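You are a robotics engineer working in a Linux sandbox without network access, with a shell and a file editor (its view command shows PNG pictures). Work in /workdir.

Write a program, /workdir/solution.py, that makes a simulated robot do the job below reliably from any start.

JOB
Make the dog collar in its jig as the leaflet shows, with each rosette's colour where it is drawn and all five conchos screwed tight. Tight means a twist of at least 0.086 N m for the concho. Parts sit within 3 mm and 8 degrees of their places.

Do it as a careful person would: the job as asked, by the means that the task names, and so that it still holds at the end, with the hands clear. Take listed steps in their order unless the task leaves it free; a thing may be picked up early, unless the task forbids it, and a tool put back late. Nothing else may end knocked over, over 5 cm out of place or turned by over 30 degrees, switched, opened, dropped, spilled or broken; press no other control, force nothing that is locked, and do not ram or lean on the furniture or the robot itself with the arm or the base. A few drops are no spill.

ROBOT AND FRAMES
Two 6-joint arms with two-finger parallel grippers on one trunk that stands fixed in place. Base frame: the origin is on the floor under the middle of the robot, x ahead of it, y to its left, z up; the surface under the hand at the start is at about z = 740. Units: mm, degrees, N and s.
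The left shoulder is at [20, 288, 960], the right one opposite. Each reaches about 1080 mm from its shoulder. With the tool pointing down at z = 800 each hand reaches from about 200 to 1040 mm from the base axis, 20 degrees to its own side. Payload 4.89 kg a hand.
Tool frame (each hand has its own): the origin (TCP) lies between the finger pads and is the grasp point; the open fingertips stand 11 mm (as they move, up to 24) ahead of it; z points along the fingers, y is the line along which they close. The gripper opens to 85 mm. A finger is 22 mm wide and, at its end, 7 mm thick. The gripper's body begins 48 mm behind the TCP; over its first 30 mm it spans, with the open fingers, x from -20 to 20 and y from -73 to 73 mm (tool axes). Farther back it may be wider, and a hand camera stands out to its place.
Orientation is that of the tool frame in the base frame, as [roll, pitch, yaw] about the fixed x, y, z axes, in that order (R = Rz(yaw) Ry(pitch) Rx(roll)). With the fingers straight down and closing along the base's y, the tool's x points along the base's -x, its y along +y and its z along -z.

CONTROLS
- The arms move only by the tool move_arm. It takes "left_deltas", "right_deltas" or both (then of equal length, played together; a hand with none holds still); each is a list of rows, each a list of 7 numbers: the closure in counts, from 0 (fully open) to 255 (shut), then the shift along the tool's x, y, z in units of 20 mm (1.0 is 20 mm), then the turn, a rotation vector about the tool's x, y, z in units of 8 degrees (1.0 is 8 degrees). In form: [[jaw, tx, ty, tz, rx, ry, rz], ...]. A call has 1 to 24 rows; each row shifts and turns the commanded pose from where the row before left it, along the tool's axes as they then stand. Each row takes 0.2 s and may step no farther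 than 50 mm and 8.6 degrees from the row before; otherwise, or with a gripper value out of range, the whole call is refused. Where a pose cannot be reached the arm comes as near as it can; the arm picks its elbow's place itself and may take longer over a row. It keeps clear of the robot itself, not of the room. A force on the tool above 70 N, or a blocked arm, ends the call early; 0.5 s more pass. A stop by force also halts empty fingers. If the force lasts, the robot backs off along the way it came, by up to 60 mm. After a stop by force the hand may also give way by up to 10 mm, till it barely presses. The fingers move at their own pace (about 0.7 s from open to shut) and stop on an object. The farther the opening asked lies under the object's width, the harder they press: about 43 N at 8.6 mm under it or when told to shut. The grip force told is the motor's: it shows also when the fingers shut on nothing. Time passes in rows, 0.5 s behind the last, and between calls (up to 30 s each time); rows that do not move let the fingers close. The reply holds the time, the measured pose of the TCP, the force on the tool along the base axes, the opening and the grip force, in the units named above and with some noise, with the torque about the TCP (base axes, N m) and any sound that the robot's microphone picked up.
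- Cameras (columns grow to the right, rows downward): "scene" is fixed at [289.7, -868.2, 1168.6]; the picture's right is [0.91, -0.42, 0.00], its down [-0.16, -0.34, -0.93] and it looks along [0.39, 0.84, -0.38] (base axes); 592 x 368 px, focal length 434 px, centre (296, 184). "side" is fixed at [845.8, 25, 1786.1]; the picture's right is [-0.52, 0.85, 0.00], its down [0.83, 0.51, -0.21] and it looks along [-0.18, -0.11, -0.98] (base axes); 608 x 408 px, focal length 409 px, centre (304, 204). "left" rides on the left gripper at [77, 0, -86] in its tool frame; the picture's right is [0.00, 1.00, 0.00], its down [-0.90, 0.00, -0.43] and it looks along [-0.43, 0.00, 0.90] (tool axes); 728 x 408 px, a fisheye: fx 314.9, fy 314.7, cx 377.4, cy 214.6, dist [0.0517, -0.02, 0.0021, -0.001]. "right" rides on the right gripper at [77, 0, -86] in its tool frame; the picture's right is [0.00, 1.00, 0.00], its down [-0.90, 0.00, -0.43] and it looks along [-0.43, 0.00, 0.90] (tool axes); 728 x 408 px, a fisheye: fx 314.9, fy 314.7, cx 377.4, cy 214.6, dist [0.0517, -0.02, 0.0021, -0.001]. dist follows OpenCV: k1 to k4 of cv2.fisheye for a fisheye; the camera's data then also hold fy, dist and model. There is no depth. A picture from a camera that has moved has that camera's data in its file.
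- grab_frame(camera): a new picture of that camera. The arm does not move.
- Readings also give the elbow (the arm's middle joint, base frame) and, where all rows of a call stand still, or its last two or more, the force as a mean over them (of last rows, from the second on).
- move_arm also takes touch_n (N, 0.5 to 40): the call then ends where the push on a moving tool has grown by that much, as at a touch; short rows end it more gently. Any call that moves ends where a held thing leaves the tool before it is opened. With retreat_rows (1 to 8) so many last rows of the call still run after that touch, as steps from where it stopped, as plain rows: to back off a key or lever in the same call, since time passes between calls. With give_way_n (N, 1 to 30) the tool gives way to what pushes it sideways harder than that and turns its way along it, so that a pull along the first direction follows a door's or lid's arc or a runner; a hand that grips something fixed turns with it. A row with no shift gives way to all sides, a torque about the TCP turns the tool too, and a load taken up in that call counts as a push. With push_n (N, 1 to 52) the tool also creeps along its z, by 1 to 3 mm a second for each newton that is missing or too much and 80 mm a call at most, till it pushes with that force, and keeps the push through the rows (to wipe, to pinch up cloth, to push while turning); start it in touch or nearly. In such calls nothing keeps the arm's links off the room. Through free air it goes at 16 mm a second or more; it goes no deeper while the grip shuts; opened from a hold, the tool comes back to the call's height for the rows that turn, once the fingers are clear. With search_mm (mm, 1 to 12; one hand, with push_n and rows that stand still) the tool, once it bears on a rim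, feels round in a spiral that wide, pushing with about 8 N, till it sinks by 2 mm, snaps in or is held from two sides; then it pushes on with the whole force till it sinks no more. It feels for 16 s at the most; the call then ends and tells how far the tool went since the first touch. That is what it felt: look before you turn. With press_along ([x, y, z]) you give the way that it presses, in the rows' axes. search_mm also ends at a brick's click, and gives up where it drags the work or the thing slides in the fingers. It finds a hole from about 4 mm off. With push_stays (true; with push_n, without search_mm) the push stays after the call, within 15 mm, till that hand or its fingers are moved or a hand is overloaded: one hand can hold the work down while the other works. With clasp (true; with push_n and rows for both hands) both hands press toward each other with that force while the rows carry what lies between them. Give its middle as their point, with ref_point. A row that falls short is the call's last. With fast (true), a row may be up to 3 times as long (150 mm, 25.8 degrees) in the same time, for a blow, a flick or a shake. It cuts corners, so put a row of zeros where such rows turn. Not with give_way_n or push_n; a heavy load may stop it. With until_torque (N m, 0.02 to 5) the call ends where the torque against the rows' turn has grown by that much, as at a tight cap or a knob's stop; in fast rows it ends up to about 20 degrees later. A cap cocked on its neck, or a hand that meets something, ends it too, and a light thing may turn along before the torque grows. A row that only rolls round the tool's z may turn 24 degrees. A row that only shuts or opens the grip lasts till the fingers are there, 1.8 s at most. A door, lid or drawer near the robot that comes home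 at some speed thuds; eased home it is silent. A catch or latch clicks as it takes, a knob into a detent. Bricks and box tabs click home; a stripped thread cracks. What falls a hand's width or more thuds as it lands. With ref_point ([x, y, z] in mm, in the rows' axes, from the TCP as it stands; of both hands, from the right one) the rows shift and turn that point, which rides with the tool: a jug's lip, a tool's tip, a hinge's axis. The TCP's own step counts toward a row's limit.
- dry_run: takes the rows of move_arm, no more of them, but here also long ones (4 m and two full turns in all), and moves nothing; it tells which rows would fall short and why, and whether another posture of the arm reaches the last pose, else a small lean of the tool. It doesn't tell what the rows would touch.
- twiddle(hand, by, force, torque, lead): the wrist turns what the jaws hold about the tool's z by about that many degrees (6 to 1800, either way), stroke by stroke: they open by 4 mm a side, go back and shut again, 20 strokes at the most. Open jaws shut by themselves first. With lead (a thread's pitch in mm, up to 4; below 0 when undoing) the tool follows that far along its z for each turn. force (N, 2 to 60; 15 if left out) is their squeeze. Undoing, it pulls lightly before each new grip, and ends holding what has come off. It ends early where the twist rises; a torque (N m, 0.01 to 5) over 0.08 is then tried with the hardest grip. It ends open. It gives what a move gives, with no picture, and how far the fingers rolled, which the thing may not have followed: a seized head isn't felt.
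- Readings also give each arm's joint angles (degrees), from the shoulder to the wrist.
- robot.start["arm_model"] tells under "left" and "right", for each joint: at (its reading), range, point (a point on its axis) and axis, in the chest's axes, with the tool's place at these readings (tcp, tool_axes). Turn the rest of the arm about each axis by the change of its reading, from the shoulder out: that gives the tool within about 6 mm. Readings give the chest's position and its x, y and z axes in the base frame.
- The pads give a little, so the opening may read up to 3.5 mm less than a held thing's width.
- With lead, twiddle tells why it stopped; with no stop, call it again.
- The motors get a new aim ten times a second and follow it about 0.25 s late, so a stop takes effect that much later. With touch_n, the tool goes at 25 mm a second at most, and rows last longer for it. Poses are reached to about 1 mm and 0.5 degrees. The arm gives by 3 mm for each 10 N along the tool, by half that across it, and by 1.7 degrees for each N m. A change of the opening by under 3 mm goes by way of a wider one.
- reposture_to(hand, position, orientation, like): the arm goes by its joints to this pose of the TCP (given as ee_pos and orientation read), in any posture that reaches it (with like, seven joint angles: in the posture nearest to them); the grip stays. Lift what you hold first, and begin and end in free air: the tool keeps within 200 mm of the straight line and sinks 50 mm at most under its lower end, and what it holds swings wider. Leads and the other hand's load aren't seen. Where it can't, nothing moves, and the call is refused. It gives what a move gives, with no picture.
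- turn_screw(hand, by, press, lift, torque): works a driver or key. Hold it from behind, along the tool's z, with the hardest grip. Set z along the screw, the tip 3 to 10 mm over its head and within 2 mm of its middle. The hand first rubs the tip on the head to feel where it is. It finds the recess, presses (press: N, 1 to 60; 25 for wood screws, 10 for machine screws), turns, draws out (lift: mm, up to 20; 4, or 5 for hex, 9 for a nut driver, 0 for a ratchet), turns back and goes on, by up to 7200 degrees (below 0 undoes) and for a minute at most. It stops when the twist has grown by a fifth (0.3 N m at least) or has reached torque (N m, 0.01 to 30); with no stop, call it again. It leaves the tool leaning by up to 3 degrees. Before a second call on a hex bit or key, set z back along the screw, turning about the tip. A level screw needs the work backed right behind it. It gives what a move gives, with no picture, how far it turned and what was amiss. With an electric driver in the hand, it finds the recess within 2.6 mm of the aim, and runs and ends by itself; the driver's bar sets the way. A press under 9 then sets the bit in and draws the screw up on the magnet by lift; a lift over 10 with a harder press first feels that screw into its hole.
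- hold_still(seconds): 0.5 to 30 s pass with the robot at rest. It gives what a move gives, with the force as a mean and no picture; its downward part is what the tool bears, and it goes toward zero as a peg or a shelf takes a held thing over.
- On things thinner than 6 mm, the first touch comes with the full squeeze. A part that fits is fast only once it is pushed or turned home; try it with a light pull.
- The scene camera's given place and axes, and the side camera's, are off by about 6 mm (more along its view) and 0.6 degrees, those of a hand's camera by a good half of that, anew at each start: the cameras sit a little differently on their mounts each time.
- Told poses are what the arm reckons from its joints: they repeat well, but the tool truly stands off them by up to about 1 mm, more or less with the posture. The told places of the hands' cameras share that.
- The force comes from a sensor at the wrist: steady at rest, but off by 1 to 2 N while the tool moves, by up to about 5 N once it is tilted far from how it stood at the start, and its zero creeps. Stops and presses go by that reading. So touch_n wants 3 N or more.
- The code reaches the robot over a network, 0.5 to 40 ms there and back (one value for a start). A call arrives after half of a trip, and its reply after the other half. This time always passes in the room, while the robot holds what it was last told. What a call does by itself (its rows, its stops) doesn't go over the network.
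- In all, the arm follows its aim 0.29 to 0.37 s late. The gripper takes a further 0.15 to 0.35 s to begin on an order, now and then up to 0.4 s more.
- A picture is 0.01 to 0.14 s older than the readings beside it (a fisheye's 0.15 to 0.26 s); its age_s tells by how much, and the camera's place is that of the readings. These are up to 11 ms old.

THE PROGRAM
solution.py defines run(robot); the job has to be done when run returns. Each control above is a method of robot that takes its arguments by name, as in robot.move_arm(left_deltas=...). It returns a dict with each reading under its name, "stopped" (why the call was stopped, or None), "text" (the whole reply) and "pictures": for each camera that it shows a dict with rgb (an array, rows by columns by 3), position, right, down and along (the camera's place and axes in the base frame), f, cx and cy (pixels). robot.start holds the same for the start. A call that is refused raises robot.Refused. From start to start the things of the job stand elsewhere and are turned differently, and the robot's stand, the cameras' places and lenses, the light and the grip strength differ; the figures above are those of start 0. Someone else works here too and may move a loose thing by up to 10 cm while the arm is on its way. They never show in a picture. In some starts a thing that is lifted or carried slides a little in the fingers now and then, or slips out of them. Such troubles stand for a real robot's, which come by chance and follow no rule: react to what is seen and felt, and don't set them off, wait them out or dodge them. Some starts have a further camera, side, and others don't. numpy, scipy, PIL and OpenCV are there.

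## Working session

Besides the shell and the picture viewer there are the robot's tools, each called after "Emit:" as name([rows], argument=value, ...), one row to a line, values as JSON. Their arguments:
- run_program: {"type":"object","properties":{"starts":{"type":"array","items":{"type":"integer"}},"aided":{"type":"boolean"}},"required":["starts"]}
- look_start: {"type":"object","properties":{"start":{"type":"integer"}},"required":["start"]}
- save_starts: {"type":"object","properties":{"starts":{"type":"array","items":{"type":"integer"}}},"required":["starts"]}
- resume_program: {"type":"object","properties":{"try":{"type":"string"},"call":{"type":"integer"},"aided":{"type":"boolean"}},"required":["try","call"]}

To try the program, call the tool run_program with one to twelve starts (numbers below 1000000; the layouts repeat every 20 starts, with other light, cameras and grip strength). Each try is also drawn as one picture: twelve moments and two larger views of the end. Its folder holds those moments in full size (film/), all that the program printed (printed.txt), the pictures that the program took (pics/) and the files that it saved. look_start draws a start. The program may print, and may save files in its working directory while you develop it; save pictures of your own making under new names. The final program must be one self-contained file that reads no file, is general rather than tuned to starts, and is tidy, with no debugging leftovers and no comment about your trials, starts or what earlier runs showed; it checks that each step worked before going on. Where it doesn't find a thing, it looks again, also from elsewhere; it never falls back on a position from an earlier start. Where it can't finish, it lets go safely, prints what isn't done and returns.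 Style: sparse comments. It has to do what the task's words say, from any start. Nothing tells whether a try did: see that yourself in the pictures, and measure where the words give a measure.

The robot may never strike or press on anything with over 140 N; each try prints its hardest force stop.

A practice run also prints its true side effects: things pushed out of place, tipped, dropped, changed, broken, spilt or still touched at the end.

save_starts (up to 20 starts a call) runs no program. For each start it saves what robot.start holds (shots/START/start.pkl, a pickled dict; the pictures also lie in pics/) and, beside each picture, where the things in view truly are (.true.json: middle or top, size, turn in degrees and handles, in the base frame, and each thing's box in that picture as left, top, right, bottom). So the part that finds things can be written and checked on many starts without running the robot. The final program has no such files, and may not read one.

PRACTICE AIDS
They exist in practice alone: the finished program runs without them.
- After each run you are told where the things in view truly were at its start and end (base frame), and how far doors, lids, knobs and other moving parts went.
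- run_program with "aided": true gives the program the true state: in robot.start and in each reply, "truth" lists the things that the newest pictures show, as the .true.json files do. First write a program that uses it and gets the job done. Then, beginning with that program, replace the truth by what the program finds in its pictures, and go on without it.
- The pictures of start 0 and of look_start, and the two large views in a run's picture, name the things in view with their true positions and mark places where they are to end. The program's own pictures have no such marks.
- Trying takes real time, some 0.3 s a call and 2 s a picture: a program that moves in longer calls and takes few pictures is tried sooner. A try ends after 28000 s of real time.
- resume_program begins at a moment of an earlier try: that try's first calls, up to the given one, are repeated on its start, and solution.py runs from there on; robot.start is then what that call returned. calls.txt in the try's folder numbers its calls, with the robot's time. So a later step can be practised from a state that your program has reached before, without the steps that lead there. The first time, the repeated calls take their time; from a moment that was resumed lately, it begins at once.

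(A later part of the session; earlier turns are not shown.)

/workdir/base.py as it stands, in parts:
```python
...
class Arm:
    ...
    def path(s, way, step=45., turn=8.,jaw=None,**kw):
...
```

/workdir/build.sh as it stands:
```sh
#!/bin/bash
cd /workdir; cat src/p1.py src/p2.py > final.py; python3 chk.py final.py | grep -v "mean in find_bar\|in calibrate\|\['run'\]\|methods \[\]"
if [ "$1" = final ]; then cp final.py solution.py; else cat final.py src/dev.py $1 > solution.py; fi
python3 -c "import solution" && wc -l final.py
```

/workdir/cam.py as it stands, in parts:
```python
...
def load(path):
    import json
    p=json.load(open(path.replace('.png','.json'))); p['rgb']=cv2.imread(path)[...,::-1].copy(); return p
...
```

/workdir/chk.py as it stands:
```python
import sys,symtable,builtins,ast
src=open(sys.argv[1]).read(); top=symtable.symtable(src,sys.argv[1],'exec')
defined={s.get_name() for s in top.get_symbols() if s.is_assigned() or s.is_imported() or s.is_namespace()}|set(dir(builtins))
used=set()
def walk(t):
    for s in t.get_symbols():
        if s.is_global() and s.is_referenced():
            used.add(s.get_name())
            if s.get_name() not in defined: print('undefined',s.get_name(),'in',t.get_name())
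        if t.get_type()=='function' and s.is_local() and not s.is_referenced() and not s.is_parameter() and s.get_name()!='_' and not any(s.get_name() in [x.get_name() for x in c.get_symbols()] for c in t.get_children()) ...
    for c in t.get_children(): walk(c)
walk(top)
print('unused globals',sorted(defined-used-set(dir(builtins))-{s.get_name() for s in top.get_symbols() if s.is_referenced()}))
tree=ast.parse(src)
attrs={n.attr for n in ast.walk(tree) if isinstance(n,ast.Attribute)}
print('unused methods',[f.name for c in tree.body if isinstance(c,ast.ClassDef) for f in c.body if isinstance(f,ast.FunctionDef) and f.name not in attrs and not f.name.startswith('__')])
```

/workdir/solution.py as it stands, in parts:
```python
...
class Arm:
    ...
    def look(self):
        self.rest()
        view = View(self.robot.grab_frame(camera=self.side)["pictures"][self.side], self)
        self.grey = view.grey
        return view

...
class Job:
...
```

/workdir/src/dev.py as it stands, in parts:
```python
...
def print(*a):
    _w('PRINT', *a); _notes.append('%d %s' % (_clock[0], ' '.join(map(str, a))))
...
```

Emit:
run_program(starts=[335,336,337,338,339,340,341,342,343,344,345,346])

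```text
start 335: the program ran to its end; ended at 1244 s after 883 calls; force stops 0; side effects: none; picture: runs/035_start335/film.png
truly, at the start (base frame, mm): face strap middle [570.0, 105.0, 764.0], turned -90.0 degrees; inlay strip middle [630.0, 105.0, 763.0], turned -90.0 degrees; large rosette middle [600.0, 435.0, 763.0], turned -90.0 degrees; large rosette middle [525.0, -155.0, 763.0], turned -90.0 degrees; large rosette middle [455.0, 435.0, 763.0], turned -90.0 degrees; large rosette middle [525.0, -225.0, 763.0], turned -90.0 degrees; large rosette middle [525.0, 365.0, 763.0], turned -90.0 degrees; small rosette middle [455.0, -155.0, 762.0], turned -90.0 degrees; small rosette middle [455.0, 365.0, 762.0], turned -90.0 degrees; small rosette middle [600.0, -225.0, 762.0], turned -90.0 degrees; small rosette middle [525.0, 435.0, 762.0], turned -90.0 degrees; small rosette middle [455.0, -225.0, 762.0], turned -90.0 degrees; concho middle [383.0, 441.0, 745.0], turned 180.0 degrees; concho middle [677.0, 301.0, 745.0], turned 110.0 degrees; concho middle [656.0, 428.0, 757.0], turned -86.0 degrees; concho middle [706.0, 103.0, 745.0], turned 169.0 degrees
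truly, at the end (base frame, mm): face strap middle [485.0, 106.0, 770.0], turned -90.0 degrees; inlay strip middle [485.0, 106.0, 772.0], turned -90.0 degrees; large rosette middle [486.0, 218.0, 775.0], turned -90.0 degrees; large rosette middle [485.0, 162.0, 775.0], turned -91.0 degrees; large rosette middle [484.0, -5.0, 775.0], turned -91.0 degrees; large rosette middle [484.0, 51.0, 775.0], turned -90.0 degrees; large rosette middle [485.0, 106.0, 775.0], turned -90.0 degrees; small rosette middle [485.0, 218.0, 778.0], turned -90.0 degrees; small rosette middle [485.0, 106.0, 778.0], turned -89.0 degrees; small rosette middle [484.0, 51.0, 778.0], turned -90.0 degrees; small rosette middle [485.0, 162.0, 778.0], turned -91.0 degrees; small rosette middle [484.0, -5.0, 778.0], turned -91.0 degrees; concho middle [485.0, 106.0, 785.0], turned 163.0 degrees; concho middle [485.0, 218.0, 785.0], turned 100.0 degrees; concho middle [485.0, 162.0, 785.0], turned -101.0 degrees; concho middle [485.0, -6.0, 785.0], turned 149.0 degrees
The collar is made.

start 336: the program ran to its end; ended at 1308 s after 929 calls; force stops 0; side effects: none; picture: runs/035_start336/film.png
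truly, at the start (base frame, mm): face strap middle [670.0, 5.0, 764.0], turned -90.0 degrees; inlay strip middle [730.0, 5.0, 763.0], turned -90.0 degrees; large rosette middle [700.0, 335.0, 763.0], turned -90.0 degrees; large rosette middle [625.0, -255.0, 763.0], turned -90.0 degrees; large rosette middle [555.0, 335.0, 763.0], turned -90.0 degrees; large rosette middle [625.0, -325.0, 763.0], turned -90.0 degrees; large rosette middle [625.0, 265.0, 763.0], turned -90.0 degrees; small rosette middle [555.0, -255.0, 762.0], turned -90.0 degrees; small rosette middle [555.0, 265.0, 762.0], turned -90.0 degrees; small rosette middle [700.0, -325.0, 762.0], turned -90.0 degrees; small rosette middle [625.0, 335.0, 762.0], turned -90.0 degrees; small rosette middle [555.0, -325.0, 762.0], turned -90.0 degrees; concho middle [531.0, 432.0, 745.0], turned -24.0 degrees; concho middle [809.0, 230.0, 745.0], turned 2.0 degrees; concho middle [794.0, 169.0, 745.0], turned -173.0 degrees; concho middle [484.0, -50.0, 745.0], turned -86.0 degrees
truly, at the end (base frame, mm): face strap middle [586.0, 5.0, 770.0], turned -90.0 degrees; inlay strip middle [586.0, 5.0, 772.0], turned -90.0 degrees; large rosette middle [586.0, 117.0, 775.0], turned -91.0 degrees; large rosette middle [585.0, 60.0, 775.0], turned -89.0 degrees; large rosette middle [586.0, -107.0, 775.0], turned -92.0 degrees; large rosette middle [586.0, -51.0, 775.0], turned -90.0 degrees; large rosette middle [585.0, 5.0, 775.0], turned -88.0 degrees; small rosette middle [586.0, 117.0, 778.0], turned -92.0 degrees; small rosette middle [585.0, 60.0, 778.0], turned -92.0 degrees; small rosette middle [586.0, -51.0, 778.0], turned -90.0 degrees; small rosette middle [585.0, 5.0, 778.0], turned -91.0 degrees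; small rosette middle [586.0, -107.0, 778.0], turned -90.0 degrees; concho middle [586.0, 5.0, 785.0], turned -39.0 degrees; concho middle [586.0, 117.0, 785.0], turned -11.0 degrees; concho middle [586.0, 61.0, 785.0], turned 170.0 degrees; concho middle [586.0, -51.0, 785.0], turned -103.0 degrees
The collar is made.

start 337: the program ran to its end; ended at 1258 s after 906 calls; force stops 0; side effects: none; picture: runs/035_start337/film.png
truly, at the start (base frame, mm): face strap middle [520.0, 55.0, 764.0], turned -90.0 degrees; inlay strip middle [580.0, 55.0, 763.0], turned -90.0 degrees; large rosette middle [550.0, 385.0, 763.0], turned -90.0 degrees; large rosette middle [475.0, -205.0, 763.0], turned -90.0 degrees; large rosette middle [405.0, 385.0, 763.0], turned -90.0 degrees; large rosette middle [475.0, -275.0, 763.0], turned -90.0 degrees; large rosette middle [475.0, 315.0, 763.0], turned -90.0 degrees; small rosette middle [405.0, -205.0, 762.0], turned -90.0 degrees; small rosette middle [405.0, 315.0, 762.0], turned -90.0 degrees; small rosette middle [550.0, -275.0, 762.0], turned -90.0 degrees; small rosette middle [475.0, 385.0, 762.0], turned -90.0 degrees; small rosette middle [405.0, -275.0, 762.0], turned -90.0 degrees; concho middle [327.0, 397.0, 745.0], turned 20.0 degrees; concho middle [637.0, 27.0, 745.0], turned -135.0 degrees; concho middle [672.0, 171.0, 745.0], turned -141.0 degrees; concho middle [589.0, -128.0, 757.0], turned -172.0 degrees
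truly, at the end (base frame, mm): face strap middle [435.0, 52.0, 770.0], turned -90.0 degrees; inlay strip middle [435.0, 52.0, 772.0], turned -90.0 degrees; large rosette middle [435.0, 165.0, 775.0], turned -91.0 degrees; large rosette middle [434.0, 108.0, 775.0], turned -91.0 degrees; large rosette middle [435.0, -60.0, 775.0], turned -90.0 degrees; large rosette middle [434.0, -4.0, 775.0], turned -90.0 degrees; large rosette middle [434.0, 52.0, 775.0], turned -89.0 degrees; small rosette middle [435.0, 164.0, 778.0], turned -92.0 degrees; small rosette middle [434.0, 52.0, 778.0], turned -90.0 degrees; small rosette middle [434.0, -4.0, 778.0], turned -90.0 degrees; small rosette middle [435.0, 108.0, 778.0], turned -91.0 degrees; small rosette middle [435.0, -60.0, 778.0], turned -90.0 degrees; concho middle [435.0, 109.0, 785.0], turned 11.0 degrees; concho middle [435.0, -59.0, 785.0], turned -151.0 degrees; concho middle [435.0, 165.0, 785.0], turned -150.0 degrees; concho middle [435.0, 53.0, 785.0], turned 171.0 degrees
The collar is made.

start 338: the program ran to its end; ended at 1257 s after 884 calls; force stops 0; side effects: none; picture: runs/035_start338/film.png
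truly, at the start (base frame, mm): face strap middle [620.0, 105.0, 764.0], turned -90.0 degrees; inlay strip middle [680.0, 105.0, 763.0], turned -90.0 degrees; large rosette middle [650.0, 435.0, 763.0], turned -90.0 degrees; large rosette middle [575.0, -155.0, 763.0], turned -90.0 degrees; large rosette middle [505.0, 435.0, 763.0], turned -90.0 degrees; large rosette middle [575.0, -225.0, 763.0], turned -90.0 degrees; large rosette middle [575.0, 365.0, 763.0], turned -90.0 degrees; small rosette middle [505.0, -155.0, 762.0], turned -90.0 degrees; small rosette middle [505.0, 365.0, 762.0], turned -90.0 degrees; small rosette middle [650.0, -225.0, 762.0], turned -90.0 degrees; small rosette middle [575.0, 435.0, 762.0], turned -90.0 degrees; small rosette middle [505.0, -225.0, 762.0], turned -90.0 degrees; concho middle [745.0, 284.0, 745.0], turned -170.0 degrees; concho middle [460.0, 532.0, 745.0], turned -60.0 degrees; concho middle [741.0, 466.0, 745.0], turned -79.0 degrees; concho middle [721.0, -164.0, 751.0], turned 180.0 degrees
truly, at the end (base frame, mm): face strap middle [537.0, 106.0, 770.0], turned -90.0 degrees; inlay strip middle [537.0, 106.0, 772.0], turned -90.0 degrees; large rosette middle [537.0, 218.0, 775.0], turned -90.0 degrees; large rosette middle [537.0, 162.0, 775.0], turned -91.0 degrees; large rosette middle [537.0, -6.0, 775.0], turned -90.0 degrees; large rosette middle [537.0, 50.0, 775.0], turned -90.0 degrees; large rosette middle [537.0, 106.0, 775.0], turned -91.0 degrees; small rosette middle [537.0, 218.0, 778.0], turned -90.0 degrees; small rosette middle [537.0, 106.0, 778.0], turned -92.0 degrees; small rosette middle [537.0, 50.0, 778.0], turned -93.0 degrees; small rosette middle [537.0, 162.0, 778.0], turned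 -91.0 degrees; small rosette middle [537.0, -6.0, 778.0], turned -90.0 degrees; concho middle [536.0, 106.0, 785.0], turned 174.0 degrees; concho middle [536.0, 50.0, 785.0], turned -78.0 degrees; concho middle [536.0, 162.0, 785.0], turned -95.0 degrees; concho middle [536.0, -6.0, 785.0], turned -101.0 degrees
The collar is made.

start 339: the program ran to its end; ended at 2026 s after 1376 calls; force stops 0; side effects: none; picture: runs/035_start339/film.png
truly, at the start (base frame, mm): face strap middle [620.0, 105.0, 764.0], turned -90.0 degrees; inlay strip middle [680.0, 105.0, 763.0], turned -90.0 degrees; large rosette middle [650.0, 435.0, 763.0], turned -90.0 degrees; large rosette middle [575.0, -155.0, 763.0], turned -90.0 degrees; large rosette middle [505.0, 435.0, 763.0], turned -90.0 degrees; large rosette middle [575.0, -225.0, 763.0], turned -90.0 degrees; large rosette middle [575.0, 365.0, 763.0], turned -90.0 degrees; small rosette middle [505.0, -155.0, 762.0], turned -90.0 degrees; small rosette middle [505.0, 365.0, 762.0], turned -90.0 degrees; small rosette middle [650.0, -225.0, 762.0], turned -90.0 degrees; small rosette middle [575.0, 435.0, 762.0], turned -90.0 degrees; small rosette middle [505.0, -225.0, 762.0], turned -90.0 degrees; concho middle [424.0, 63.0, 745.0], turned -102.0 degrees; concho middle [757.0, 345.0, 745.0], turned -175.0 degrees; concho middle [744.0, 30.0, 745.0], turned 171.0 degrees; concho middle [489.0, -308.0, 745.0], turned 105.0 degrees
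truly, at the end (base frame, mm): face strap middle [536.0, 105.0, 770.0], turned -90.0 degrees; inlay strip middle [535.0, 104.0, 772.0], turned -90.0 degrees; large rosette middle [535.0, 216.0, 775.0], turned -90.0 degrees; large rosette middle [536.0, 161.0, 775.0], turned -90.0 degrees; large rosette middle [535.0, -7.0, 775.0], turned -91.0 degrees; large rosette middle [535.0, 49.0, 775.0], turned -91.0 degrees; large rosette middle [536.0, 105.0, 775.0], turned -90.0 degrees; small rosette middle [535.0, 217.0, 778.0], turned -90.0 degrees; small rosette middle [536.0, 105.0, 778.0], turned 58.0 degrees; small rosette middle [536.0, 49.0, 778.0], turned -92.0 degrees; small rosette middle [536.0, 161.0, 778.0], turned -90.0 degrees; small rosette middle [535.0, -7.0, 778.0], turned -92.0 degrees; concho middle [535.0, 105.0, 785.0], turned -115.0 degrees; concho middle [535.0, 217.0, 785.0], turned 175.0 degrees; concho middle [535.0, -7.0, 785.0], turned 159.0 degrees; concho middle [535.0, 161.0, 785.0], turned -100.0 degrees
small rosette 3 (red): it slipped out
concho 3: the concho is not in the fingers
concho 5: the concho is not in the fingers
concho 5: the concho is not in the fingers
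concho 5: it slipped out
concho 5: the concho is not in the fingers
concho 5: the concho is not in the fingers
The collar is made.

start 340: the program ran to its end; ended at 1355 s after 922 calls; force stops 0; side effects: none; picture: runs/035_start340/film.png
truly, at the start (base frame, mm): face strap middle [720.0, -45.0, 764.0], turned -90.0 degrees; inlay strip middle [780.0, -45.0, 763.0], turned -90.0 degrees; large rosette middle [750.0, 285.0, 763.0], turned -90.0 degrees; large rosette middle [675.0, -305.0, 763.0], turned -90.0 degrees; large rosette middle [605.0, 285.0, 763.0], turned -90.0 degrees; large rosette middle [675.0, -375.0, 763.0], turned -90.0 degrees; large rosette middle [675.0, 215.0, 763.0], turned -90.0 degrees; small rosette middle [605.0, -305.0, 762.0], turned -90.0 degrees; small rosette middle [605.0, 215.0, 762.0], turned -90.0 degrees; small rosette middle [750.0, -375.0, 762.0], turned -90.0 degrees; small rosette middle [675.0, 285.0, 762.0], turned -90.0 degrees; small rosette middle [605.0, -375.0, 762.0], turned -90.0 degrees; concho middle [837.0, 43.0, 745.0], turned 65.0 degrees; concho middle [845.0, -52.0, 745.0], turned -22.0 degrees; concho middle [808.0, 260.0, 757.0], turned 165.0 degrees; concho middle [902.0, -242.0, 745.0], turned 18.0 degrees
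truly, at the end (base frame, mm): face strap middle [635.0, -46.0, 770.0], turned -90.0 degrees; inlay strip middle [635.0, -46.0, 772.0], turned -90.0 degrees; large rosette middle [635.0, 66.0, 775.0], turned -90.0 degrees; large rosette middle [634.0, 10.0, 775.0], turned -90.0 degrees; large rosette middle [635.0, -157.0, 775.0], turned -91.0 degrees; large rosette middle [635.0, -102.0, 775.0], turned -90.0 degrees; large rosette middle [634.0, -46.0, 775.0], turned -90.0 degrees; small rosette middle [635.0, 66.0, 778.0], turned -89.0 degrees; small rosette middle [634.0, -46.0, 778.0], turned -90.0 degrees; small rosette middle [635.0, -102.0, 778.0], turned -92.0 degrees; small rosette middle [634.0, 10.0, 778.0], turned -90.0 degrees; small rosette middle [635.0, -158.0, 778.0], turned -90.0 degrees; concho middle [635.0, 66.0, 785.0], turned 55.0 degrees; concho middle [635.0, -46.0, 785.0], turned -82.0 degrees; concho middle [635.0, 10.0, 785.0], turned 148.0 degrees; concho middle [635.0, -158.0, 785.0], turned -5.0 degrees
The collar is made.

start 341: the program ran to its end; ended at 1194 s after 846 calls; force stops 0; side effects: none; picture: runs/035_start341/film.png
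truly, at the start (base frame, mm): face strap middle [670.0, 105.0, 764.0], turned -90.0 degrees; inlay strip middle [730.0, 105.0, 763.0], turned -90.0 degrees; large rosette middle [700.0, 435.0, 763.0], turned -90.0 degrees; large rosette middle [625.0, -155.0, 763.0], turned -90.0 degrees; large rosette middle [555.0, 435.0, 763.0], turned -90.0 degrees; large rosette middle [625.0, -225.0, 763.0], turned -90.0 degrees; large rosette middle [625.0, 365.0, 763.0], turned -90.0 degrees; small rosette middle [555.0, -155.0, 762.0], turned -90.0 degrees; small rosette middle [555.0, 365.0, 762.0], turned -90.0 degrees; small rosette middle [700.0, -225.0, 762.0], turned -90.0 degrees; small rosette middle [625.0, 435.0, 762.0], turned -90.0 degrees; small rosette middle [555.0, -225.0, 762.0], turned -90.0 degrees; concho middle [496.0, 121.0, 745.0], turned 102.0 degrees; concho middle [797.0, 294.0, 745.0], turned 69.0 degrees; concho middle [473.0, 221.0, 745.0], turned -103.0 degrees; concho middle [494.0, -30.0, 745.0], turned -71.0 degrees
truly, at the end (base frame, mm): face strap middle [586.0, 106.0, 770.0], turned -90.0 degrees; inlay strip middle [586.0, 106.0, 772.0], turned -90.0 degrees; large rosette middle [586.0, 218.0, 775.0], turned -91.0 degrees; large rosette middle [586.0, 162.0, 775.0], turned -91.0 degrees; large rosette middle [586.0, -6.0, 775.0], turned -90.0 degrees; large rosette middle [586.0, 50.0, 775.0], turned -91.0 degrees; large rosette middle [586.0, 106.0, 775.0], turned -90.0 degrees; small rosette middle [586.0, 219.0, 778.0], turned -91.0 degrees; small rosette middle [585.0, 106.0, 778.0], turned -90.0 degrees; small rosette middle [586.0, 50.0, 778.0], turned -92.0 degrees; small rosette middle [586.0, 162.0, 778.0], turned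 -90.0 degrees; small rosette middle [586.0, -6.0, 778.0], turned -90.0 degrees; concho middle [586.0, 162.0, 785.0], turned 92.0 degrees; concho middle [586.0, 218.0, 785.0], turned 58.0 degrees; concho middle [586.0, 106.0, 785.0], turned -122.0 degrees; concho middle [586.0, 50.0, 785.0], turned -84.0 degrees
The collar is made.

start 342: the program ran to its end; ended at 1323 s after 932 calls; force stops 0; side effects: none; picture: runs/035_start342/film.png
truly, at the start (base frame, mm): face strap middle [620.0, -45.0, 764.0], turned -90.0 degrees; inlay strip middle [680.0, -45.0, 763.0], turned -90.0 degrees; large rosette middle [650.0, 285.0, 763.0], turned -90.0 degrees; large rosette middle [575.0, -305.0, 763.0], turned -90.0 degrees; large rosette middle [505.0, 285.0, 763.0], turned -90.0 degrees; large rosette middle [575.0, -375.0, 763.0], turned -90.0 degrees; large rosette middle [575.0, 215.0, 763.0], turned -90.0 degrees; small rosette middle [505.0, -305.0, 762.0], turned -90.0 degrees; small rosette middle [505.0, 215.0, 762.0], turned -90.0 degrees; small rosette middle [650.0, -375.0, 762.0], turned -90.0 degrees; small rosette middle [575.0, 285.0, 762.0], turned -90.0 degrees; small rosette middle [505.0, -375.0, 762.0], turned -90.0 degrees; concho middle [728.0, 219.0, 745.0], turned 122.0 degrees; concho middle [749.0, -45.0, 745.0], turned 8.0 degrees; concho middle [439.0, 98.0, 745.0], turned 104.0 degrees; concho middle [773.0, -165.0, 745.0], turned -72.0 degrees
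truly, at the end (base frame, mm): face strap middle [536.0, -46.0, 770.0], turned -90.0 degrees; inlay strip middle [536.0, -46.0, 772.0], turned -90.0 degrees; large rosette middle [535.0, 66.0, 775.0], turned -90.0 degrees; large rosette middle [536.0, 10.0, 775.0], turned -89.0 degrees; large rosette middle [536.0, -158.0, 775.0], turned -90.0 degrees; large rosette middle [536.0, -102.0, 775.0], turned -90.0 degrees; large rosette middle [536.0, -46.0, 775.0], turned -91.0 degrees; small rosette middle [535.0, 66.0, 778.0], turned -95.0 degrees; small rosette middle [536.0, 10.0, 778.0], turned -89.0 degrees; small rosette middle [536.0, -102.0, 778.0], turned -90.0 degrees; small rosette middle [536.0, -46.0, 778.0], turned -90.0 degrees; small rosette middle [536.0, -158.0, 778.0], turned -90.0 degrees; concho middle [536.0, 66.0, 785.0], turned 104.0 degrees; concho middle [536.0, 10.0, 785.0], turned -8.0 degrees; concho middle [536.0, -46.0, 785.0], turned -39.0 degrees; concho middle [536.0, -102.0, 785.0], turned -82.0 degrees
The collar is made.

start 343: the program ran to its end; ended at 1285 s after 924 calls; force stops 0; side effects: none; picture: runs/035_start343/film.png
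truly, at the start (base frame, mm): face strap middle [670.0, 105.0, 764.0], turned -90.0 degrees; inlay strip middle [730.0, 105.0, 763.0], turned -90.0 degrees; large rosette middle [700.0, 435.0, 763.0], turned -90.0 degrees; large rosette middle [625.0, -155.0, 763.0], turned -90.0 degrees; large rosette middle [555.0, 435.0, 763.0], turned -90.0 degrees; large rosette middle [625.0, -225.0, 763.0], turned -90.0 degrees; large rosette middle [625.0, 365.0, 763.0], turned -90.0 degrees; small rosette middle [555.0, -155.0, 762.0], turned -90.0 degrees; small rosette middle [555.0, 365.0, 762.0], turned -90.0 degrees; small rosette middle [700.0, -225.0, 762.0], turned -90.0 degrees; small rosette middle [625.0, 435.0, 762.0], turned -90.0 degrees; small rosette middle [555.0, -225.0, 762.0], turned -90.0 degrees; concho middle [486.0, 271.0, 745.0], turned -110.0 degrees; concho middle [494.0, 384.0, 745.0], turned 24.0 degrees; concho middle [791.0, 298.0, 745.0], turned -122.0 degrees; concho middle [830.0, -189.0, 745.0], turned 179.0 degrees
truly, at the end (base frame, mm): face strap middle [586.0, 105.0, 770.0], turned -90.0 degrees; inlay strip middle [586.0, 105.0, 772.0], turned -90.0 degrees; large rosette middle [586.0, 218.0, 775.0], turned -91.0 degrees; large rosette middle [586.0, 161.0, 775.0], turned -90.0 degrees; large rosette middle [586.0, -6.0, 775.0], turned -90.0 degrees; large rosette middle [585.0, 50.0, 775.0], turned -90.0 degrees; large rosette middle [585.0, 106.0, 775.0], turned -90.0 degrees; small rosette middle [586.0, 217.0, 778.0], turned -60.0 degrees; small rosette middle [585.0, 105.0, 778.0], turned -90.0 degrees; small rosette middle [585.0, 50.0, 778.0], turned -91.0 degrees; small rosette middle [586.0, 161.0, 778.0], turned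 -92.0 degrees; small rosette middle [586.0, -6.0, 778.0], turned -90.0 degrees; concho middle [585.0, 106.0, 785.0], turned -129.0 degrees; concho middle [586.0, 162.0, 785.0], turned 6.0 degrees; concho middle [586.0, 218.0, 785.0], turned -135.0 degrees; concho middle [585.0, -6.0, 785.0], turned 164.0 degrees
small rosette 5 (teal): the small rosette has shifted in the fingers
The collar is made.

start 344: the program ran to its end; ended at 1207 s after 883 calls; force stops 0; side effects: none; picture: runs/035_start344/film.png
truly, at the start (base frame, mm): face strap middle [620.0, 55.0, 764.0], turned -90.0 degrees; inlay strip middle [680.0, 55.0, 763.0], turned -90.0 degrees; large rosette middle [650.0, 385.0, 763.0], turned -90.0 degrees; large rosette middle [575.0, -205.0, 763.0], turned -90.0 degrees; large rosette middle [505.0, 385.0, 763.0], turned -90.0 degrees; large rosette middle [575.0, -275.0, 763.0], turned -90.0 degrees; large rosette middle [575.0, 315.0, 763.0], turned -90.0 degrees; small rosette middle [505.0, -205.0, 762.0], turned -90.0 degrees; small rosette middle [505.0, 315.0, 762.0], turned -90.0 degrees; small rosette middle [650.0, -275.0, 762.0], turned -90.0 degrees; small rosette middle [575.0, 385.0, 762.0], turned -90.0 degrees; small rosette middle [505.0, -275.0, 762.0], turned -90.0 degrees; concho middle [410.0, 188.0, 745.0], turned -51.0 degrees; concho middle [739.0, 358.0, 745.0], turned -117.0 degrees; concho middle [684.0, 432.0, 751.0], turned -11.0 degrees; concho middle [626.0, -210.0, 757.0], turned -161.0 degrees
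truly, at the end (base frame, mm): face strap middle [536.0, 57.0, 770.0], turned -90.0 degrees; inlay strip middle [536.0, 56.0, 772.0], turned -90.0 degrees; large rosette middle [536.0, 168.0, 775.0], turned -91.0 degrees; large rosette middle [537.0, 113.0, 775.0], turned -91.0 degrees; large rosette middle [536.0, -56.0, 775.0], turned -90.0 degrees; large rosette middle [536.0, 1.0, 775.0], turned -90.0 degrees; large rosette middle [537.0, 57.0, 775.0], turned -91.0 degrees; small rosette middle [537.0, 169.0, 778.0], turned -91.0 degrees; small rosette middle [537.0, 57.0, 778.0], turned -91.0 degrees; small rosette middle [536.0, 1.0, 778.0], turned -90.0 degrees; small rosette middle [537.0, 113.0, 778.0], turned -91.0 degrees; small rosette middle [536.0, -56.0, 778.0], turned -90.0 degrees; concho middle [536.0, 57.0, 785.0], turned -82.0 degrees; concho middle [536.0, 113.0, 785.0], turned -132.0 degrees; concho middle [536.0, 169.0, 785.0], turned -37.0 degrees; concho middle [536.0, 1.0, 785.0], turned -173.0 degrees
The collar is made.

start 345: the program ran to its end; ended at 1275 s after 902 calls; force stops 0; side effects: none; picture: runs/035_start345/film.png
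truly, at the start (base frame, mm): face strap middle [620.0, -45.0, 764.0], turned -90.0 degrees; inlay strip middle [680.0, -45.0, 763.0], turned -90.0 degrees; large rosette middle [650.0, 285.0, 763.0], turned -90.0 degrees; large rosette middle [575.0, -305.0, 763.0], turned -90.0 degrees; large rosette middle [505.0, 285.0, 763.0], turned -90.0 degrees; large rosette middle [575.0, -375.0, 763.0], turned -90.0 degrees; large rosette middle [575.0, 215.0, 763.0], turned -90.0 degrees; small rosette middle [505.0, -305.0, 762.0], turned -90.0 degrees; small rosette middle [505.0, 215.0, 762.0], turned -90.0 degrees; small rosette middle [650.0, -375.0, 762.0], turned -90.0 degrees; small rosette middle [575.0, 285.0, 762.0], turned -90.0 degrees; small rosette middle [505.0, -375.0, 762.0], turned -90.0 degrees; concho middle [484.0, 96.0, 757.0], turned -43.0 degrees; concho middle [490.0, -67.0, 757.0], turned -63.0 degrees; concho middle [577.0, -161.0, 757.0], turned -96.0 degrees; concho middle [749.0, -154.0, 745.0], turned -166.0 degrees
truly, at the end (base frame, mm): face strap middle [536.0, -45.0, 770.0], turned -90.0 degrees; inlay strip middle [536.0, -45.0, 772.0], turned -90.0 degrees; large rosette middle [537.0, 67.0, 775.0], turned -92.0 degrees; large rosette middle [536.0, 11.0, 775.0], turned -90.0 degrees; large rosette middle [536.0, -157.0, 775.0], turned -90.0 degrees; large rosette middle [536.0, -100.0, 775.0], turned -91.0 degrees; large rosette middle [536.0, -45.0, 775.0], turned -91.0 degrees; small rosette middle [536.0, -157.0, 778.0], turned -91.0 degrees; small rosette middle [536.0, 11.0, 778.0], turned -90.0 degrees; small rosette middle [536.0, -100.0, 778.0], turned -91.0 degrees; small rosette middle [536.0, -45.0, 778.0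], turned -91.0 degrees; small rosette middle [537.0, 67.0, 778.0], turned -92.0 degrees; concho middle [536.0, 67.0, 785.0], turned -59.0 degrees; concho middle [536.0, -45.0, 785.0], turned -83.0 degrees; concho middle [536.0, 11.0, 785.0], turned -114.0 degrees; concho middle [535.0, -101.0, 785.0], turned -171.0 degrees
The collar is made.

start 346: the program ran to its end; ended at 1229 s after 879 calls; force stops 0; side effects: none; picture: runs/035_start346/film.png
truly, at the start (base frame, mm): face strap middle [570.0, -45.0, 764.0], turned -90.0 degrees; inlay strip middle [630.0, -45.0, 763.0], turned -90.0 degrees; large rosette middle [600.0, 285.0, 763.0], turned -90.0 degrees; large rosette middle [525.0, -305.0, 763.0], turned -90.0 degrees; large rosette middle [455.0, 285.0, 763.0], turned -90.0 degrees; large rosette middle [525.0, -375.0, 763.0], turned -90.0 degrees; large rosette middle [525.0, 215.0, 763.0], turned -90.0 degrees; small rosette middle [455.0, -305.0, 762.0], turned -90.0 degrees; small rosette middle [455.0, 215.0, 762.0], turned -90.0 degrees; small rosette middle [600.0, -375.0, 762.0], turned -90.0 degrees; small rosette middle [525.0, 285.0, 762.0], turned -90.0 degrees; small rosette middle [455.0, -375.0, 762.0], turned -90.0 degrees; concho middle [396.0, 87.0, 745.0], turned -76.0 degrees; concho middle [388.0, -77.0, 745.0], turned 53.0 degrees; concho middle [645.0, 201.0, 757.0], turned -41.0 degrees; concho middle [567.0, -254.0, 757.0], turned 166.0 degrees
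truly, at the end (base frame, mm): face strap middle [484.0, -46.0, 770.0], turned -90.0 degrees; inlay strip middle [484.0, -46.0, 772.0], turned -90.0 degrees; large rosette middle [484.0, 66.0, 775.0], turned -90.0 degrees; large rosette middle [484.0, 10.0, 775.0], turned -89.0 degrees; large rosette middle [484.0, -158.0, 775.0], turned -89.0 degrees; large rosette middle [485.0, -101.0, 775.0], turned -90.0 degrees; large rosette middle [484.0, -46.0, 775.0], turned -89.0 degrees; small rosette middle [484.0, 66.0, 778.0], turned -90.0 degrees; small rosette middle [484.0, 10.0, 778.0], turned -89.0 degrees; small rosette middle [484.0, -46.0, 778.0], turned -89.0 degrees; small rosette middle [485.0, -101.0, 778.0], turned -90.0 degrees; small rosette middle [484.0, -158.0, 778.0], turned -89.0 degrees; concho middle [484.0, 10.0, 785.0], turned -91.0 degrees; concho middle [484.0, -46.0, 785.0], turned 36.0 degrees; concho middle [484.0, 66.0, 785.0], turned -54.0 degrees; concho middle [484.0, -158.0, 785.0], turned 155.0 degrees
The collar is made.
```

```bash
cd /workdir && ls runs/035_start339 runs/035_start339/film; ls runs/035_start339/pics | tail -4; tail -5 runs/035_start339/calls.txt; python3 - <<'EOF'
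import glob,cv2,numpy as np
ims=[]
for s in range(335,347):
    f=sorted(glob.glob(f'runs/035_start{s}/pics/*.png')+glob.glob(f'runs/035_start{s}/pics/*.jpg'))[-1]
    im=cv2.imread(f)[130:290,60:700].copy()
    cv2.putText(im,str(s),(5,20),0,0.7,(0,255,255),2); ims.append(im)
cv2.imwrite('v/a.png',np.vstack([np.hstack(ims[i:i+2]) for i in range(0,12,2)]))
EOF
```

```text
runs/035_start339:
calls.txt
film
film.png
pics
printed.txt
solution.py

runs/035_start339/film:
00_0s.png
01_48s.png
02_100s.png
03_204s.png
04_314s.png
05_484s.png
06_666s.png
07_821s.png
08_1012s.png
09_1386s.png
10_1709s.png
11_2026s.png
993_right.json
993_right.png
997_right.json
997_right.png
1372 2018.8 s grab_frame
1373 2019.9 s move_arm
1374 2020.8 s move_arm
1375 2021.8 s move_arm
1376 2026.3 s move_arm
```

View /workdir/v/a.png

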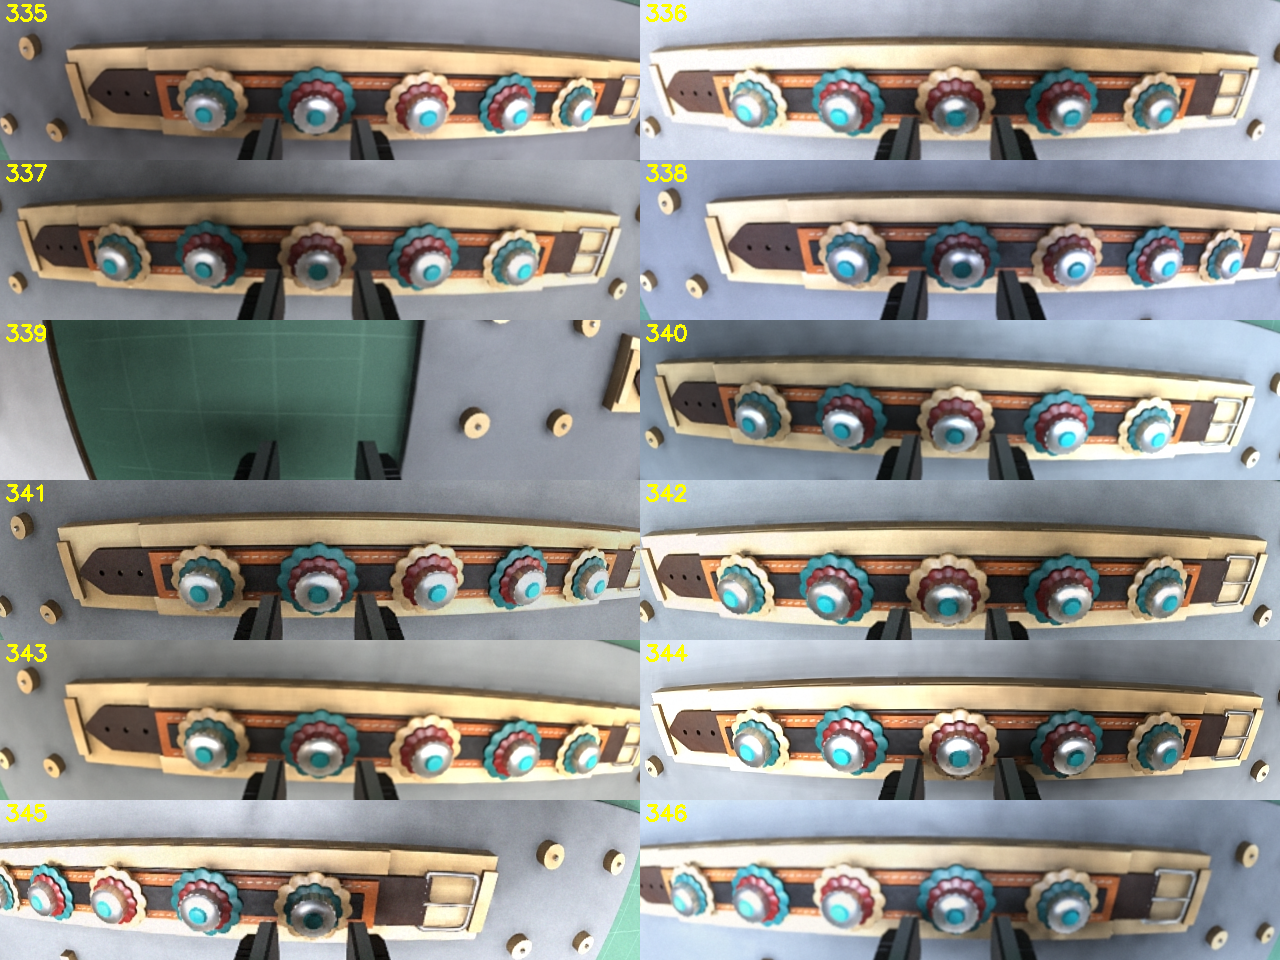

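```bash
cd /workdir && python3 - <<'EOF'
import glob,cv2,numpy as np,os,json
def pics(s): return sorted(glob.glob(f'runs/035_start{s}/pics/*.png'),key=lambda f:int(os.path.basename(f).split('_')[0]))
a=[cv2.imread(pics(s)[-1]) for s in (339,345)]
cv2.imwrite('v/a.png',np.hstack(a))
P=[f for f in pics(339) if int(os.path.basename(f).split('_')[0])>900]
for f in P:
    j=json.load(open(f[:-4]+'.json')); print(os.path.basename(f),np.round(np.array(j['position'])-[535,105,752]).astype(int).tolist(),end=' | ')
EOF
```

```text
927_right.png [-77, -57, 160] | 931_right.png [-110, -46, 159] | 934_right.png [-160, -104, 159] | 937_right.png [-181, -11, 159] | 947_right.png [0, 0, 153] | 993_right.png [-77, -1, 160] | 997_right.png [-44, -425, 160] | 1000_right.png [-99, -484, 160] | 1003_right.png [-119, -393, 160] | 1023_right.png [0, 56, 160] | 1026_right.png [-49, -3, 160] | 1029_right.png [-69, 89, 160] | 1032_right.png [-91, -90, 270] | 1036_right.png [-92, -329, 270] | 1039_right.png [118, -330, 270] | 1042_right.png [118, -89, 270] | 1047_left.png [-91, 91, 270] | 1050_left.png [-92, 331, 270] | 1053_left.png [118, 332, 270] | 1056_left.png [118, 92, 269] | 1062_right.png [102, -174, 160] | 1065_right.png [53, -233, 160] | 1068_right.png [32, -142, 160] | 1089_right.png [0, 56, 160] | 1092_right.png [-50, -1, 160] | 1095_right.png [-70, 90, 159] | 1098_right.png [-91, -89, 270] | 1101_right.png [-92, -329, 270] | 1104_right.png [119, -328, 271] | 1107_right.png [118, -88, 269] | 1112_left.png [-92, 92, 270] | 1115_left.png [-92, 331, 270] | 1118_left.png [118, 332, 270] | 1121_left.png [118, 92, 270] | 1127_right.png [97, -181, 159] | 1130_right.png [49, -241, 159] | 1133_right.png [28, -150, 159] | 1155_right.png [0, 57, 159] | 1158_right.png [-50, -2, 159] | 1161_right.png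 [-70, 89, 159] | 1164_right.png [-91, -90, 270] | 1167_right.png [-91, -329, 270] | 1170_right.png [119, -329, 270] | 1173_right.png [118, -89, 270] | 1178_left.png [-92, 92, 270] | 1181_left.png [-92, 332, 270] | 1184_left.png [118, 332, 269] | 1187_left.png [118, 92, 270] | 1194_right.png [88, -166, 159] | 1197_right.png [38, -225, 160] | 1200_right.png [19, -134, 160] | 1220_right.png [0, 57, 160] | 1223_right.png [-49, -2, 159] | 1226_right.png [-69, 89, 159] | 1229_right.png [-92, -89, 269] | 1232_right.png [-92, -329, 268] | 1235_right.png [118, -329, 269] | 1238_right.png [118, -89, 270] | 1244_left.png [-92, 92, 270] | 1247_left.png [-92, 332, 270] | 1250_left.png [118, 332, 269] | 1253_left.png [118, 92, 270] | 1259_right.png [97, -182, 159] | 1262_right.png [47, -241, 160] | 1265_right.png [27, -151, 160] | 1285_right.png [0, 57, 159] | 1288_right.png [-50, -2, 159] | 1291_right.png [-70, 89, 159] | 1294_right.png [-91, -89, 270] | 1297_right.png [-91, -330, 269] | 1300_right.png [119, -329, 269] | 1304_right.png [118, -90, 269] | 1309_left.png [-92, 91, 270] | 1312_left.png [-92, 332, 270] | 1315_left.png [118, 332, 270] | 1318_left.png [118, 92, 270] | 1324_right.png [94, -184, 159] | 1327_right.png [45, -243, 158] | 1330_right.png [25, -152, 159] | 1353_right.png [96, -189, 160] | 1356_right.png [45, -248, 159] | 1360_right.png [26, -157, 160] | 1375_right.png [96, -189, 160] | 1378_right.png [46, -249, 159] | 1381_right.png [26, -157, 160] | 1390_right.png [0, 57, 153] | 1443_right.png [-76, 55, 159] | 
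```

View /workdir/v/a.png

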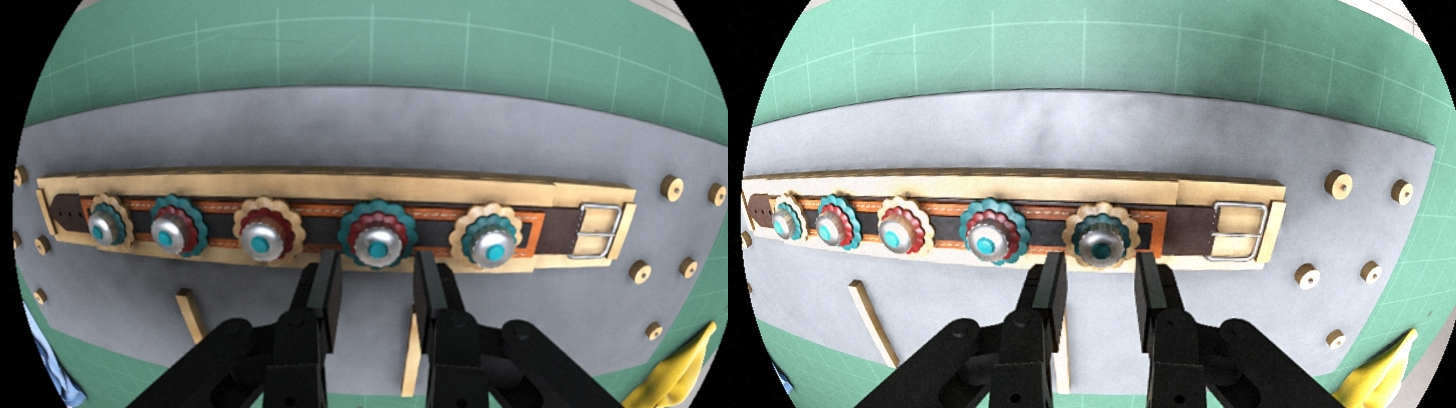

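```bash
cd /workdir && python3 - <<'EOF'
import glob,cv2,numpy as np,os,json
D='runs/035_start339/pics/'
rows=[]
for trip in ((997,1000,1003),(1062,1065,1068),(1127,1130,1133),(1194,1197,1200),(1259,1262,1265),(1324,1327,1330),(1353,1356,1360),(1375,1378,1381)):
    r=[]
    for k,n in enumerate(trip):
        im=cv2.imread(D+f'{n}_right.png')
        cy=72 if k==0 else 215
        c=cv2.resize(im[max(cy-45,0):cy+45,377-45:377+45],None,fx=2.4,fy=2.4,interpolation=cv2.INTER_CUBIC)
        cv2.putText(c,str(n),(3,18),0,0.6,(0,255,255),2); r.append(c)
    rows.append(np.hstack(r))
cv2.imwrite('v/a.png',np.vstack([np.hstack(rows[i:i+2]) for i in range(0,8,2)]))
EOF
sed -n 985,1075p runs/035_start339/calls.txt | awk '{printf "%s:%s:%s ", $1,$2,substr($4,1,4)}'
```

```text
985:1408.1:hold 986:1408.1:grab 987:1411.1:move 988:1412.1:hold 989:1412.1:grab 990:1415.0:move 991:1416.0:hold 992:1416.0:grab 993:1417.4:move 994:1421.1:move 995:1422.0:move 996:1426.0:move 997:1427.0:hold 998:1427.0:grab 999:1430.0:move 1000:1431.0:hold 1001:1431.0:grab 1002:1434.3:move 1003:1435.3:hold 1004:1435.3:grab 1005:1435.4:dry_ 1006:1436.3:move 1007:1438.4:move 1008:1440.7:move 1009:1442.0:move 1010:1443.0:move 1011:1446.7:move 1012:1451.0:move 1013:1453.0:move 1014:1454.1:move 1015:1455.8:move 1016:1460.2:move 1017:1461.0:move 1018:1462.5:move 1019:1463.8:move 1020:1465.3:move 1021:1466.6:move 1022:1470.7:move 1023:1471.7:hold 1024:1471.7:grab 1025:1474.6:move 1026:1475.6:hold 1027:1475.6:grab 1028:1478.9:move 1029:1479.9:hold 1030:1479.9:grab 1031:1482.5:move 1032:1483.5:hold 1033:1483.5:grab 1034:1486.5:move 1035:1487.5:hold 1036:1487.5:grab 1037:1490.4:move 1038:1491.4:hold 1039:1491.4:grab 1040:1494.3:move 1041:1495.3:hold 1042:1495.3:grab 1043:1496.7:move 1044:1500.8:move 1045:1504.0:move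 1046:1505.0:hold 1047:1505.0:grab 1048:1508.0:move 1049:1509.0:hold 1050:1509.0:grab 1051:1511.9:move 1052:1512.9:hold 1053:1512.9:grab 1054:1515.8:move 1055:1516.8:hold 1056:1516.8:grab 1057:1518.1:move 1058:1521.8:move 1059:1522.7:move 1060:1526.7:move 1061:1527.7:hold 1062:1527.7:grab 1063:1530.7:move 1064:1531.7:hold 1065:1531.7:grab 1066:1535.0:move 1067:1536.0:hold 1068:1536.0:grab 1069:1536.1:dry_ 1070:1537.0:move 1071:1539.1:move 1072:1541.4:move 1073:1542.8:move 1074:1543.9:move 1075:1547.6:move 
```

View /workdir/v/a.png

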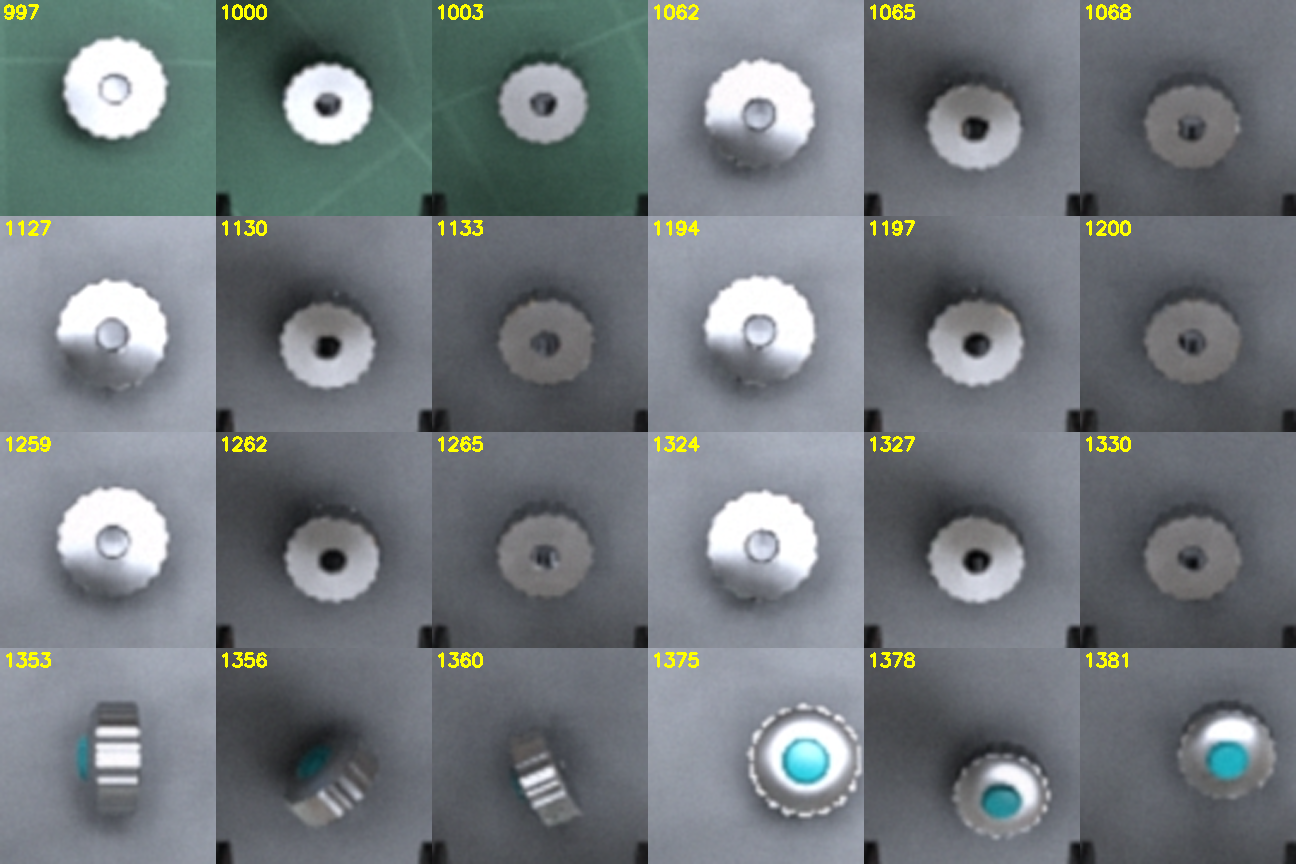

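```bash
cd /workdir && cp solution.py good_035.py && cat > f_meas.py <<'EOF'


def _faults(spy):
    _work = Job.work
    def work(self):
        self.steps = self.steps[:2]
        _work(self)
        self.left.look(); self.right.look()
    Job.work = work
EOF
./build.sh f_meas.py; grep -c "right_concho" runs/0{27,31,33}_*/log.txt | awk -F: '{s+=$2} END {print s}'; grep -h "PRINT concho" runs/0{27,31,33}_*/log.txt | cut -d: -f2 | sort | uniq -c; grep "fit_concho.*h-\?180.00 t0" runs/0{27,31,33}_*/log.txt | cut -c6-150
```

```text
unused local profiles in fit_strip
unused local widened in find_post_row
1301 final.py
15
      6  it slipped out
      8  no loose concho was found
      1  the concho is not in the fingers
      1  the fingers found no room beside the concho
      7  the post was not seen
027_start200/log.txt:1202.0 fit_concho [[V126 V127 V128] [209.   -7.3  -3.4]] -> P([209.9, -7.32, -7.25] h-180.00 t0.0)
027_start202/log.txt:1183.9 fit_concho [[V117 V118 V119] [-96.3 143.   -3.4]] -> P([-95.69, 142.73, -7.25] h-180.00 t0.0)
027_start210/log.txt:1093.5 fit_concho [[V106 V107 V108] [205.9  55.   -3.4]] -> P([206.2, 54.69, -7.25] h-180.00 t0.0)
031_start319/log.txt:1364.6 fit_concho [[V147 V148 V149] [-56.    4.6   8.6]] -> P([-56.32, 4.58, 4.75] h-180.00 t0.0)
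031_start320/log.txt:1223.5 fit_concho [[V119 V120 V121] [209.6  -7.   -3.4]] -> P([209.32, -7.0, -7.25] h-180.00 t0.0)
031_start322/log.txt:1199.2 fit_concho [[V119 V120 V121] [-96.5 143.1  -3.4]] -> P([-96.15, 142.79, -7.25] h-180.00 t0.0)
```

Emit:
run_program(starts=[339], aided=true)

```text
start 339: the program ran to its end; ended at 142 s after 95 calls; force stops 0; side effects: none; picture: runs/036_start339/film.png
truly, at the start (base frame, mm): face strap middle [620.0, 105.0, 764.0], turned -90.0 degrees; inlay strip middle [680.0, 105.0, 763.0], turned -90.0 degrees; large rosette middle [650.0, 435.0, 763.0], turned -90.0 degrees; large rosette middle [575.0, -155.0, 763.0], turned -90.0 degrees; large rosette middle [505.0, 435.0, 763.0], turned -90.0 degrees; large rosette middle [575.0, -225.0, 763.0], turned -90.0 degrees; large rosette middle [575.0, 365.0, 763.0], turned -90.0 degrees; small rosette middle [505.0, -155.0, 762.0], turned -90.0 degrees; small rosette middle [505.0, 365.0, 762.0], turned -90.0 degrees; small rosette middle [650.0, -225.0, 762.0], turned -90.0 degrees; small rosette middle [575.0, 435.0, 762.0], turned -90.0 degrees; small rosette middle [505.0, -225.0, 762.0], turned -90.0 degrees; concho middle [424.0, 63.0, 745.0], turned -102.0 degrees; concho middle [757.0, 345.0, 745.0], turned -175.0 degrees; concho middle [744.0, 30.0, 745.0], turned 171.0 degrees; concho middle [489.0, -308.0, 745.0], turned 105.0 degrees
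truly, at the end (base frame, mm): face strap middle [620.0, 105.0, 764.0], turned -90.0 degrees; inlay strip middle [680.0, 105.0, 763.0], turned -90.0 degrees; large rosette middle [650.0, 435.0, 763.0], turned -90.0 degrees; large rosette middle [575.0, -155.0, 763.0], turned -90.0 degrees; large rosette middle [505.0, 435.0, 763.0], turned -90.0 degrees; large rosette middle [575.0, -225.0, 763.0], turned -90.0 degrees; large rosette middle [575.0, 365.0, 763.0], turned -90.0 degrees; small rosette middle [505.0, -155.0, 762.0], turned -90.0 degrees; small rosette middle [505.0, 365.0, 762.0], turned -90.0 degrees; small rosette middle [650.0, -225.0, 762.0], turned -90.0 degrees; small rosette middle [575.0, 435.0, 762.0], turned -90.0 degrees; small rosette middle [505.0, -225.0, 762.0], turned -90.0 degrees; concho middle [424.0, 63.0, 745.0], turned -102.0 degrees; concho middle [757.0, 345.0, 745.0], turned -175.0 degrees; concho middle [744.0, 30.0, 745.0], turned 171.0 degrees; concho middle [489.0, -308.0, 745.0], turned 105.0 degrees
142 The collar is made.
```

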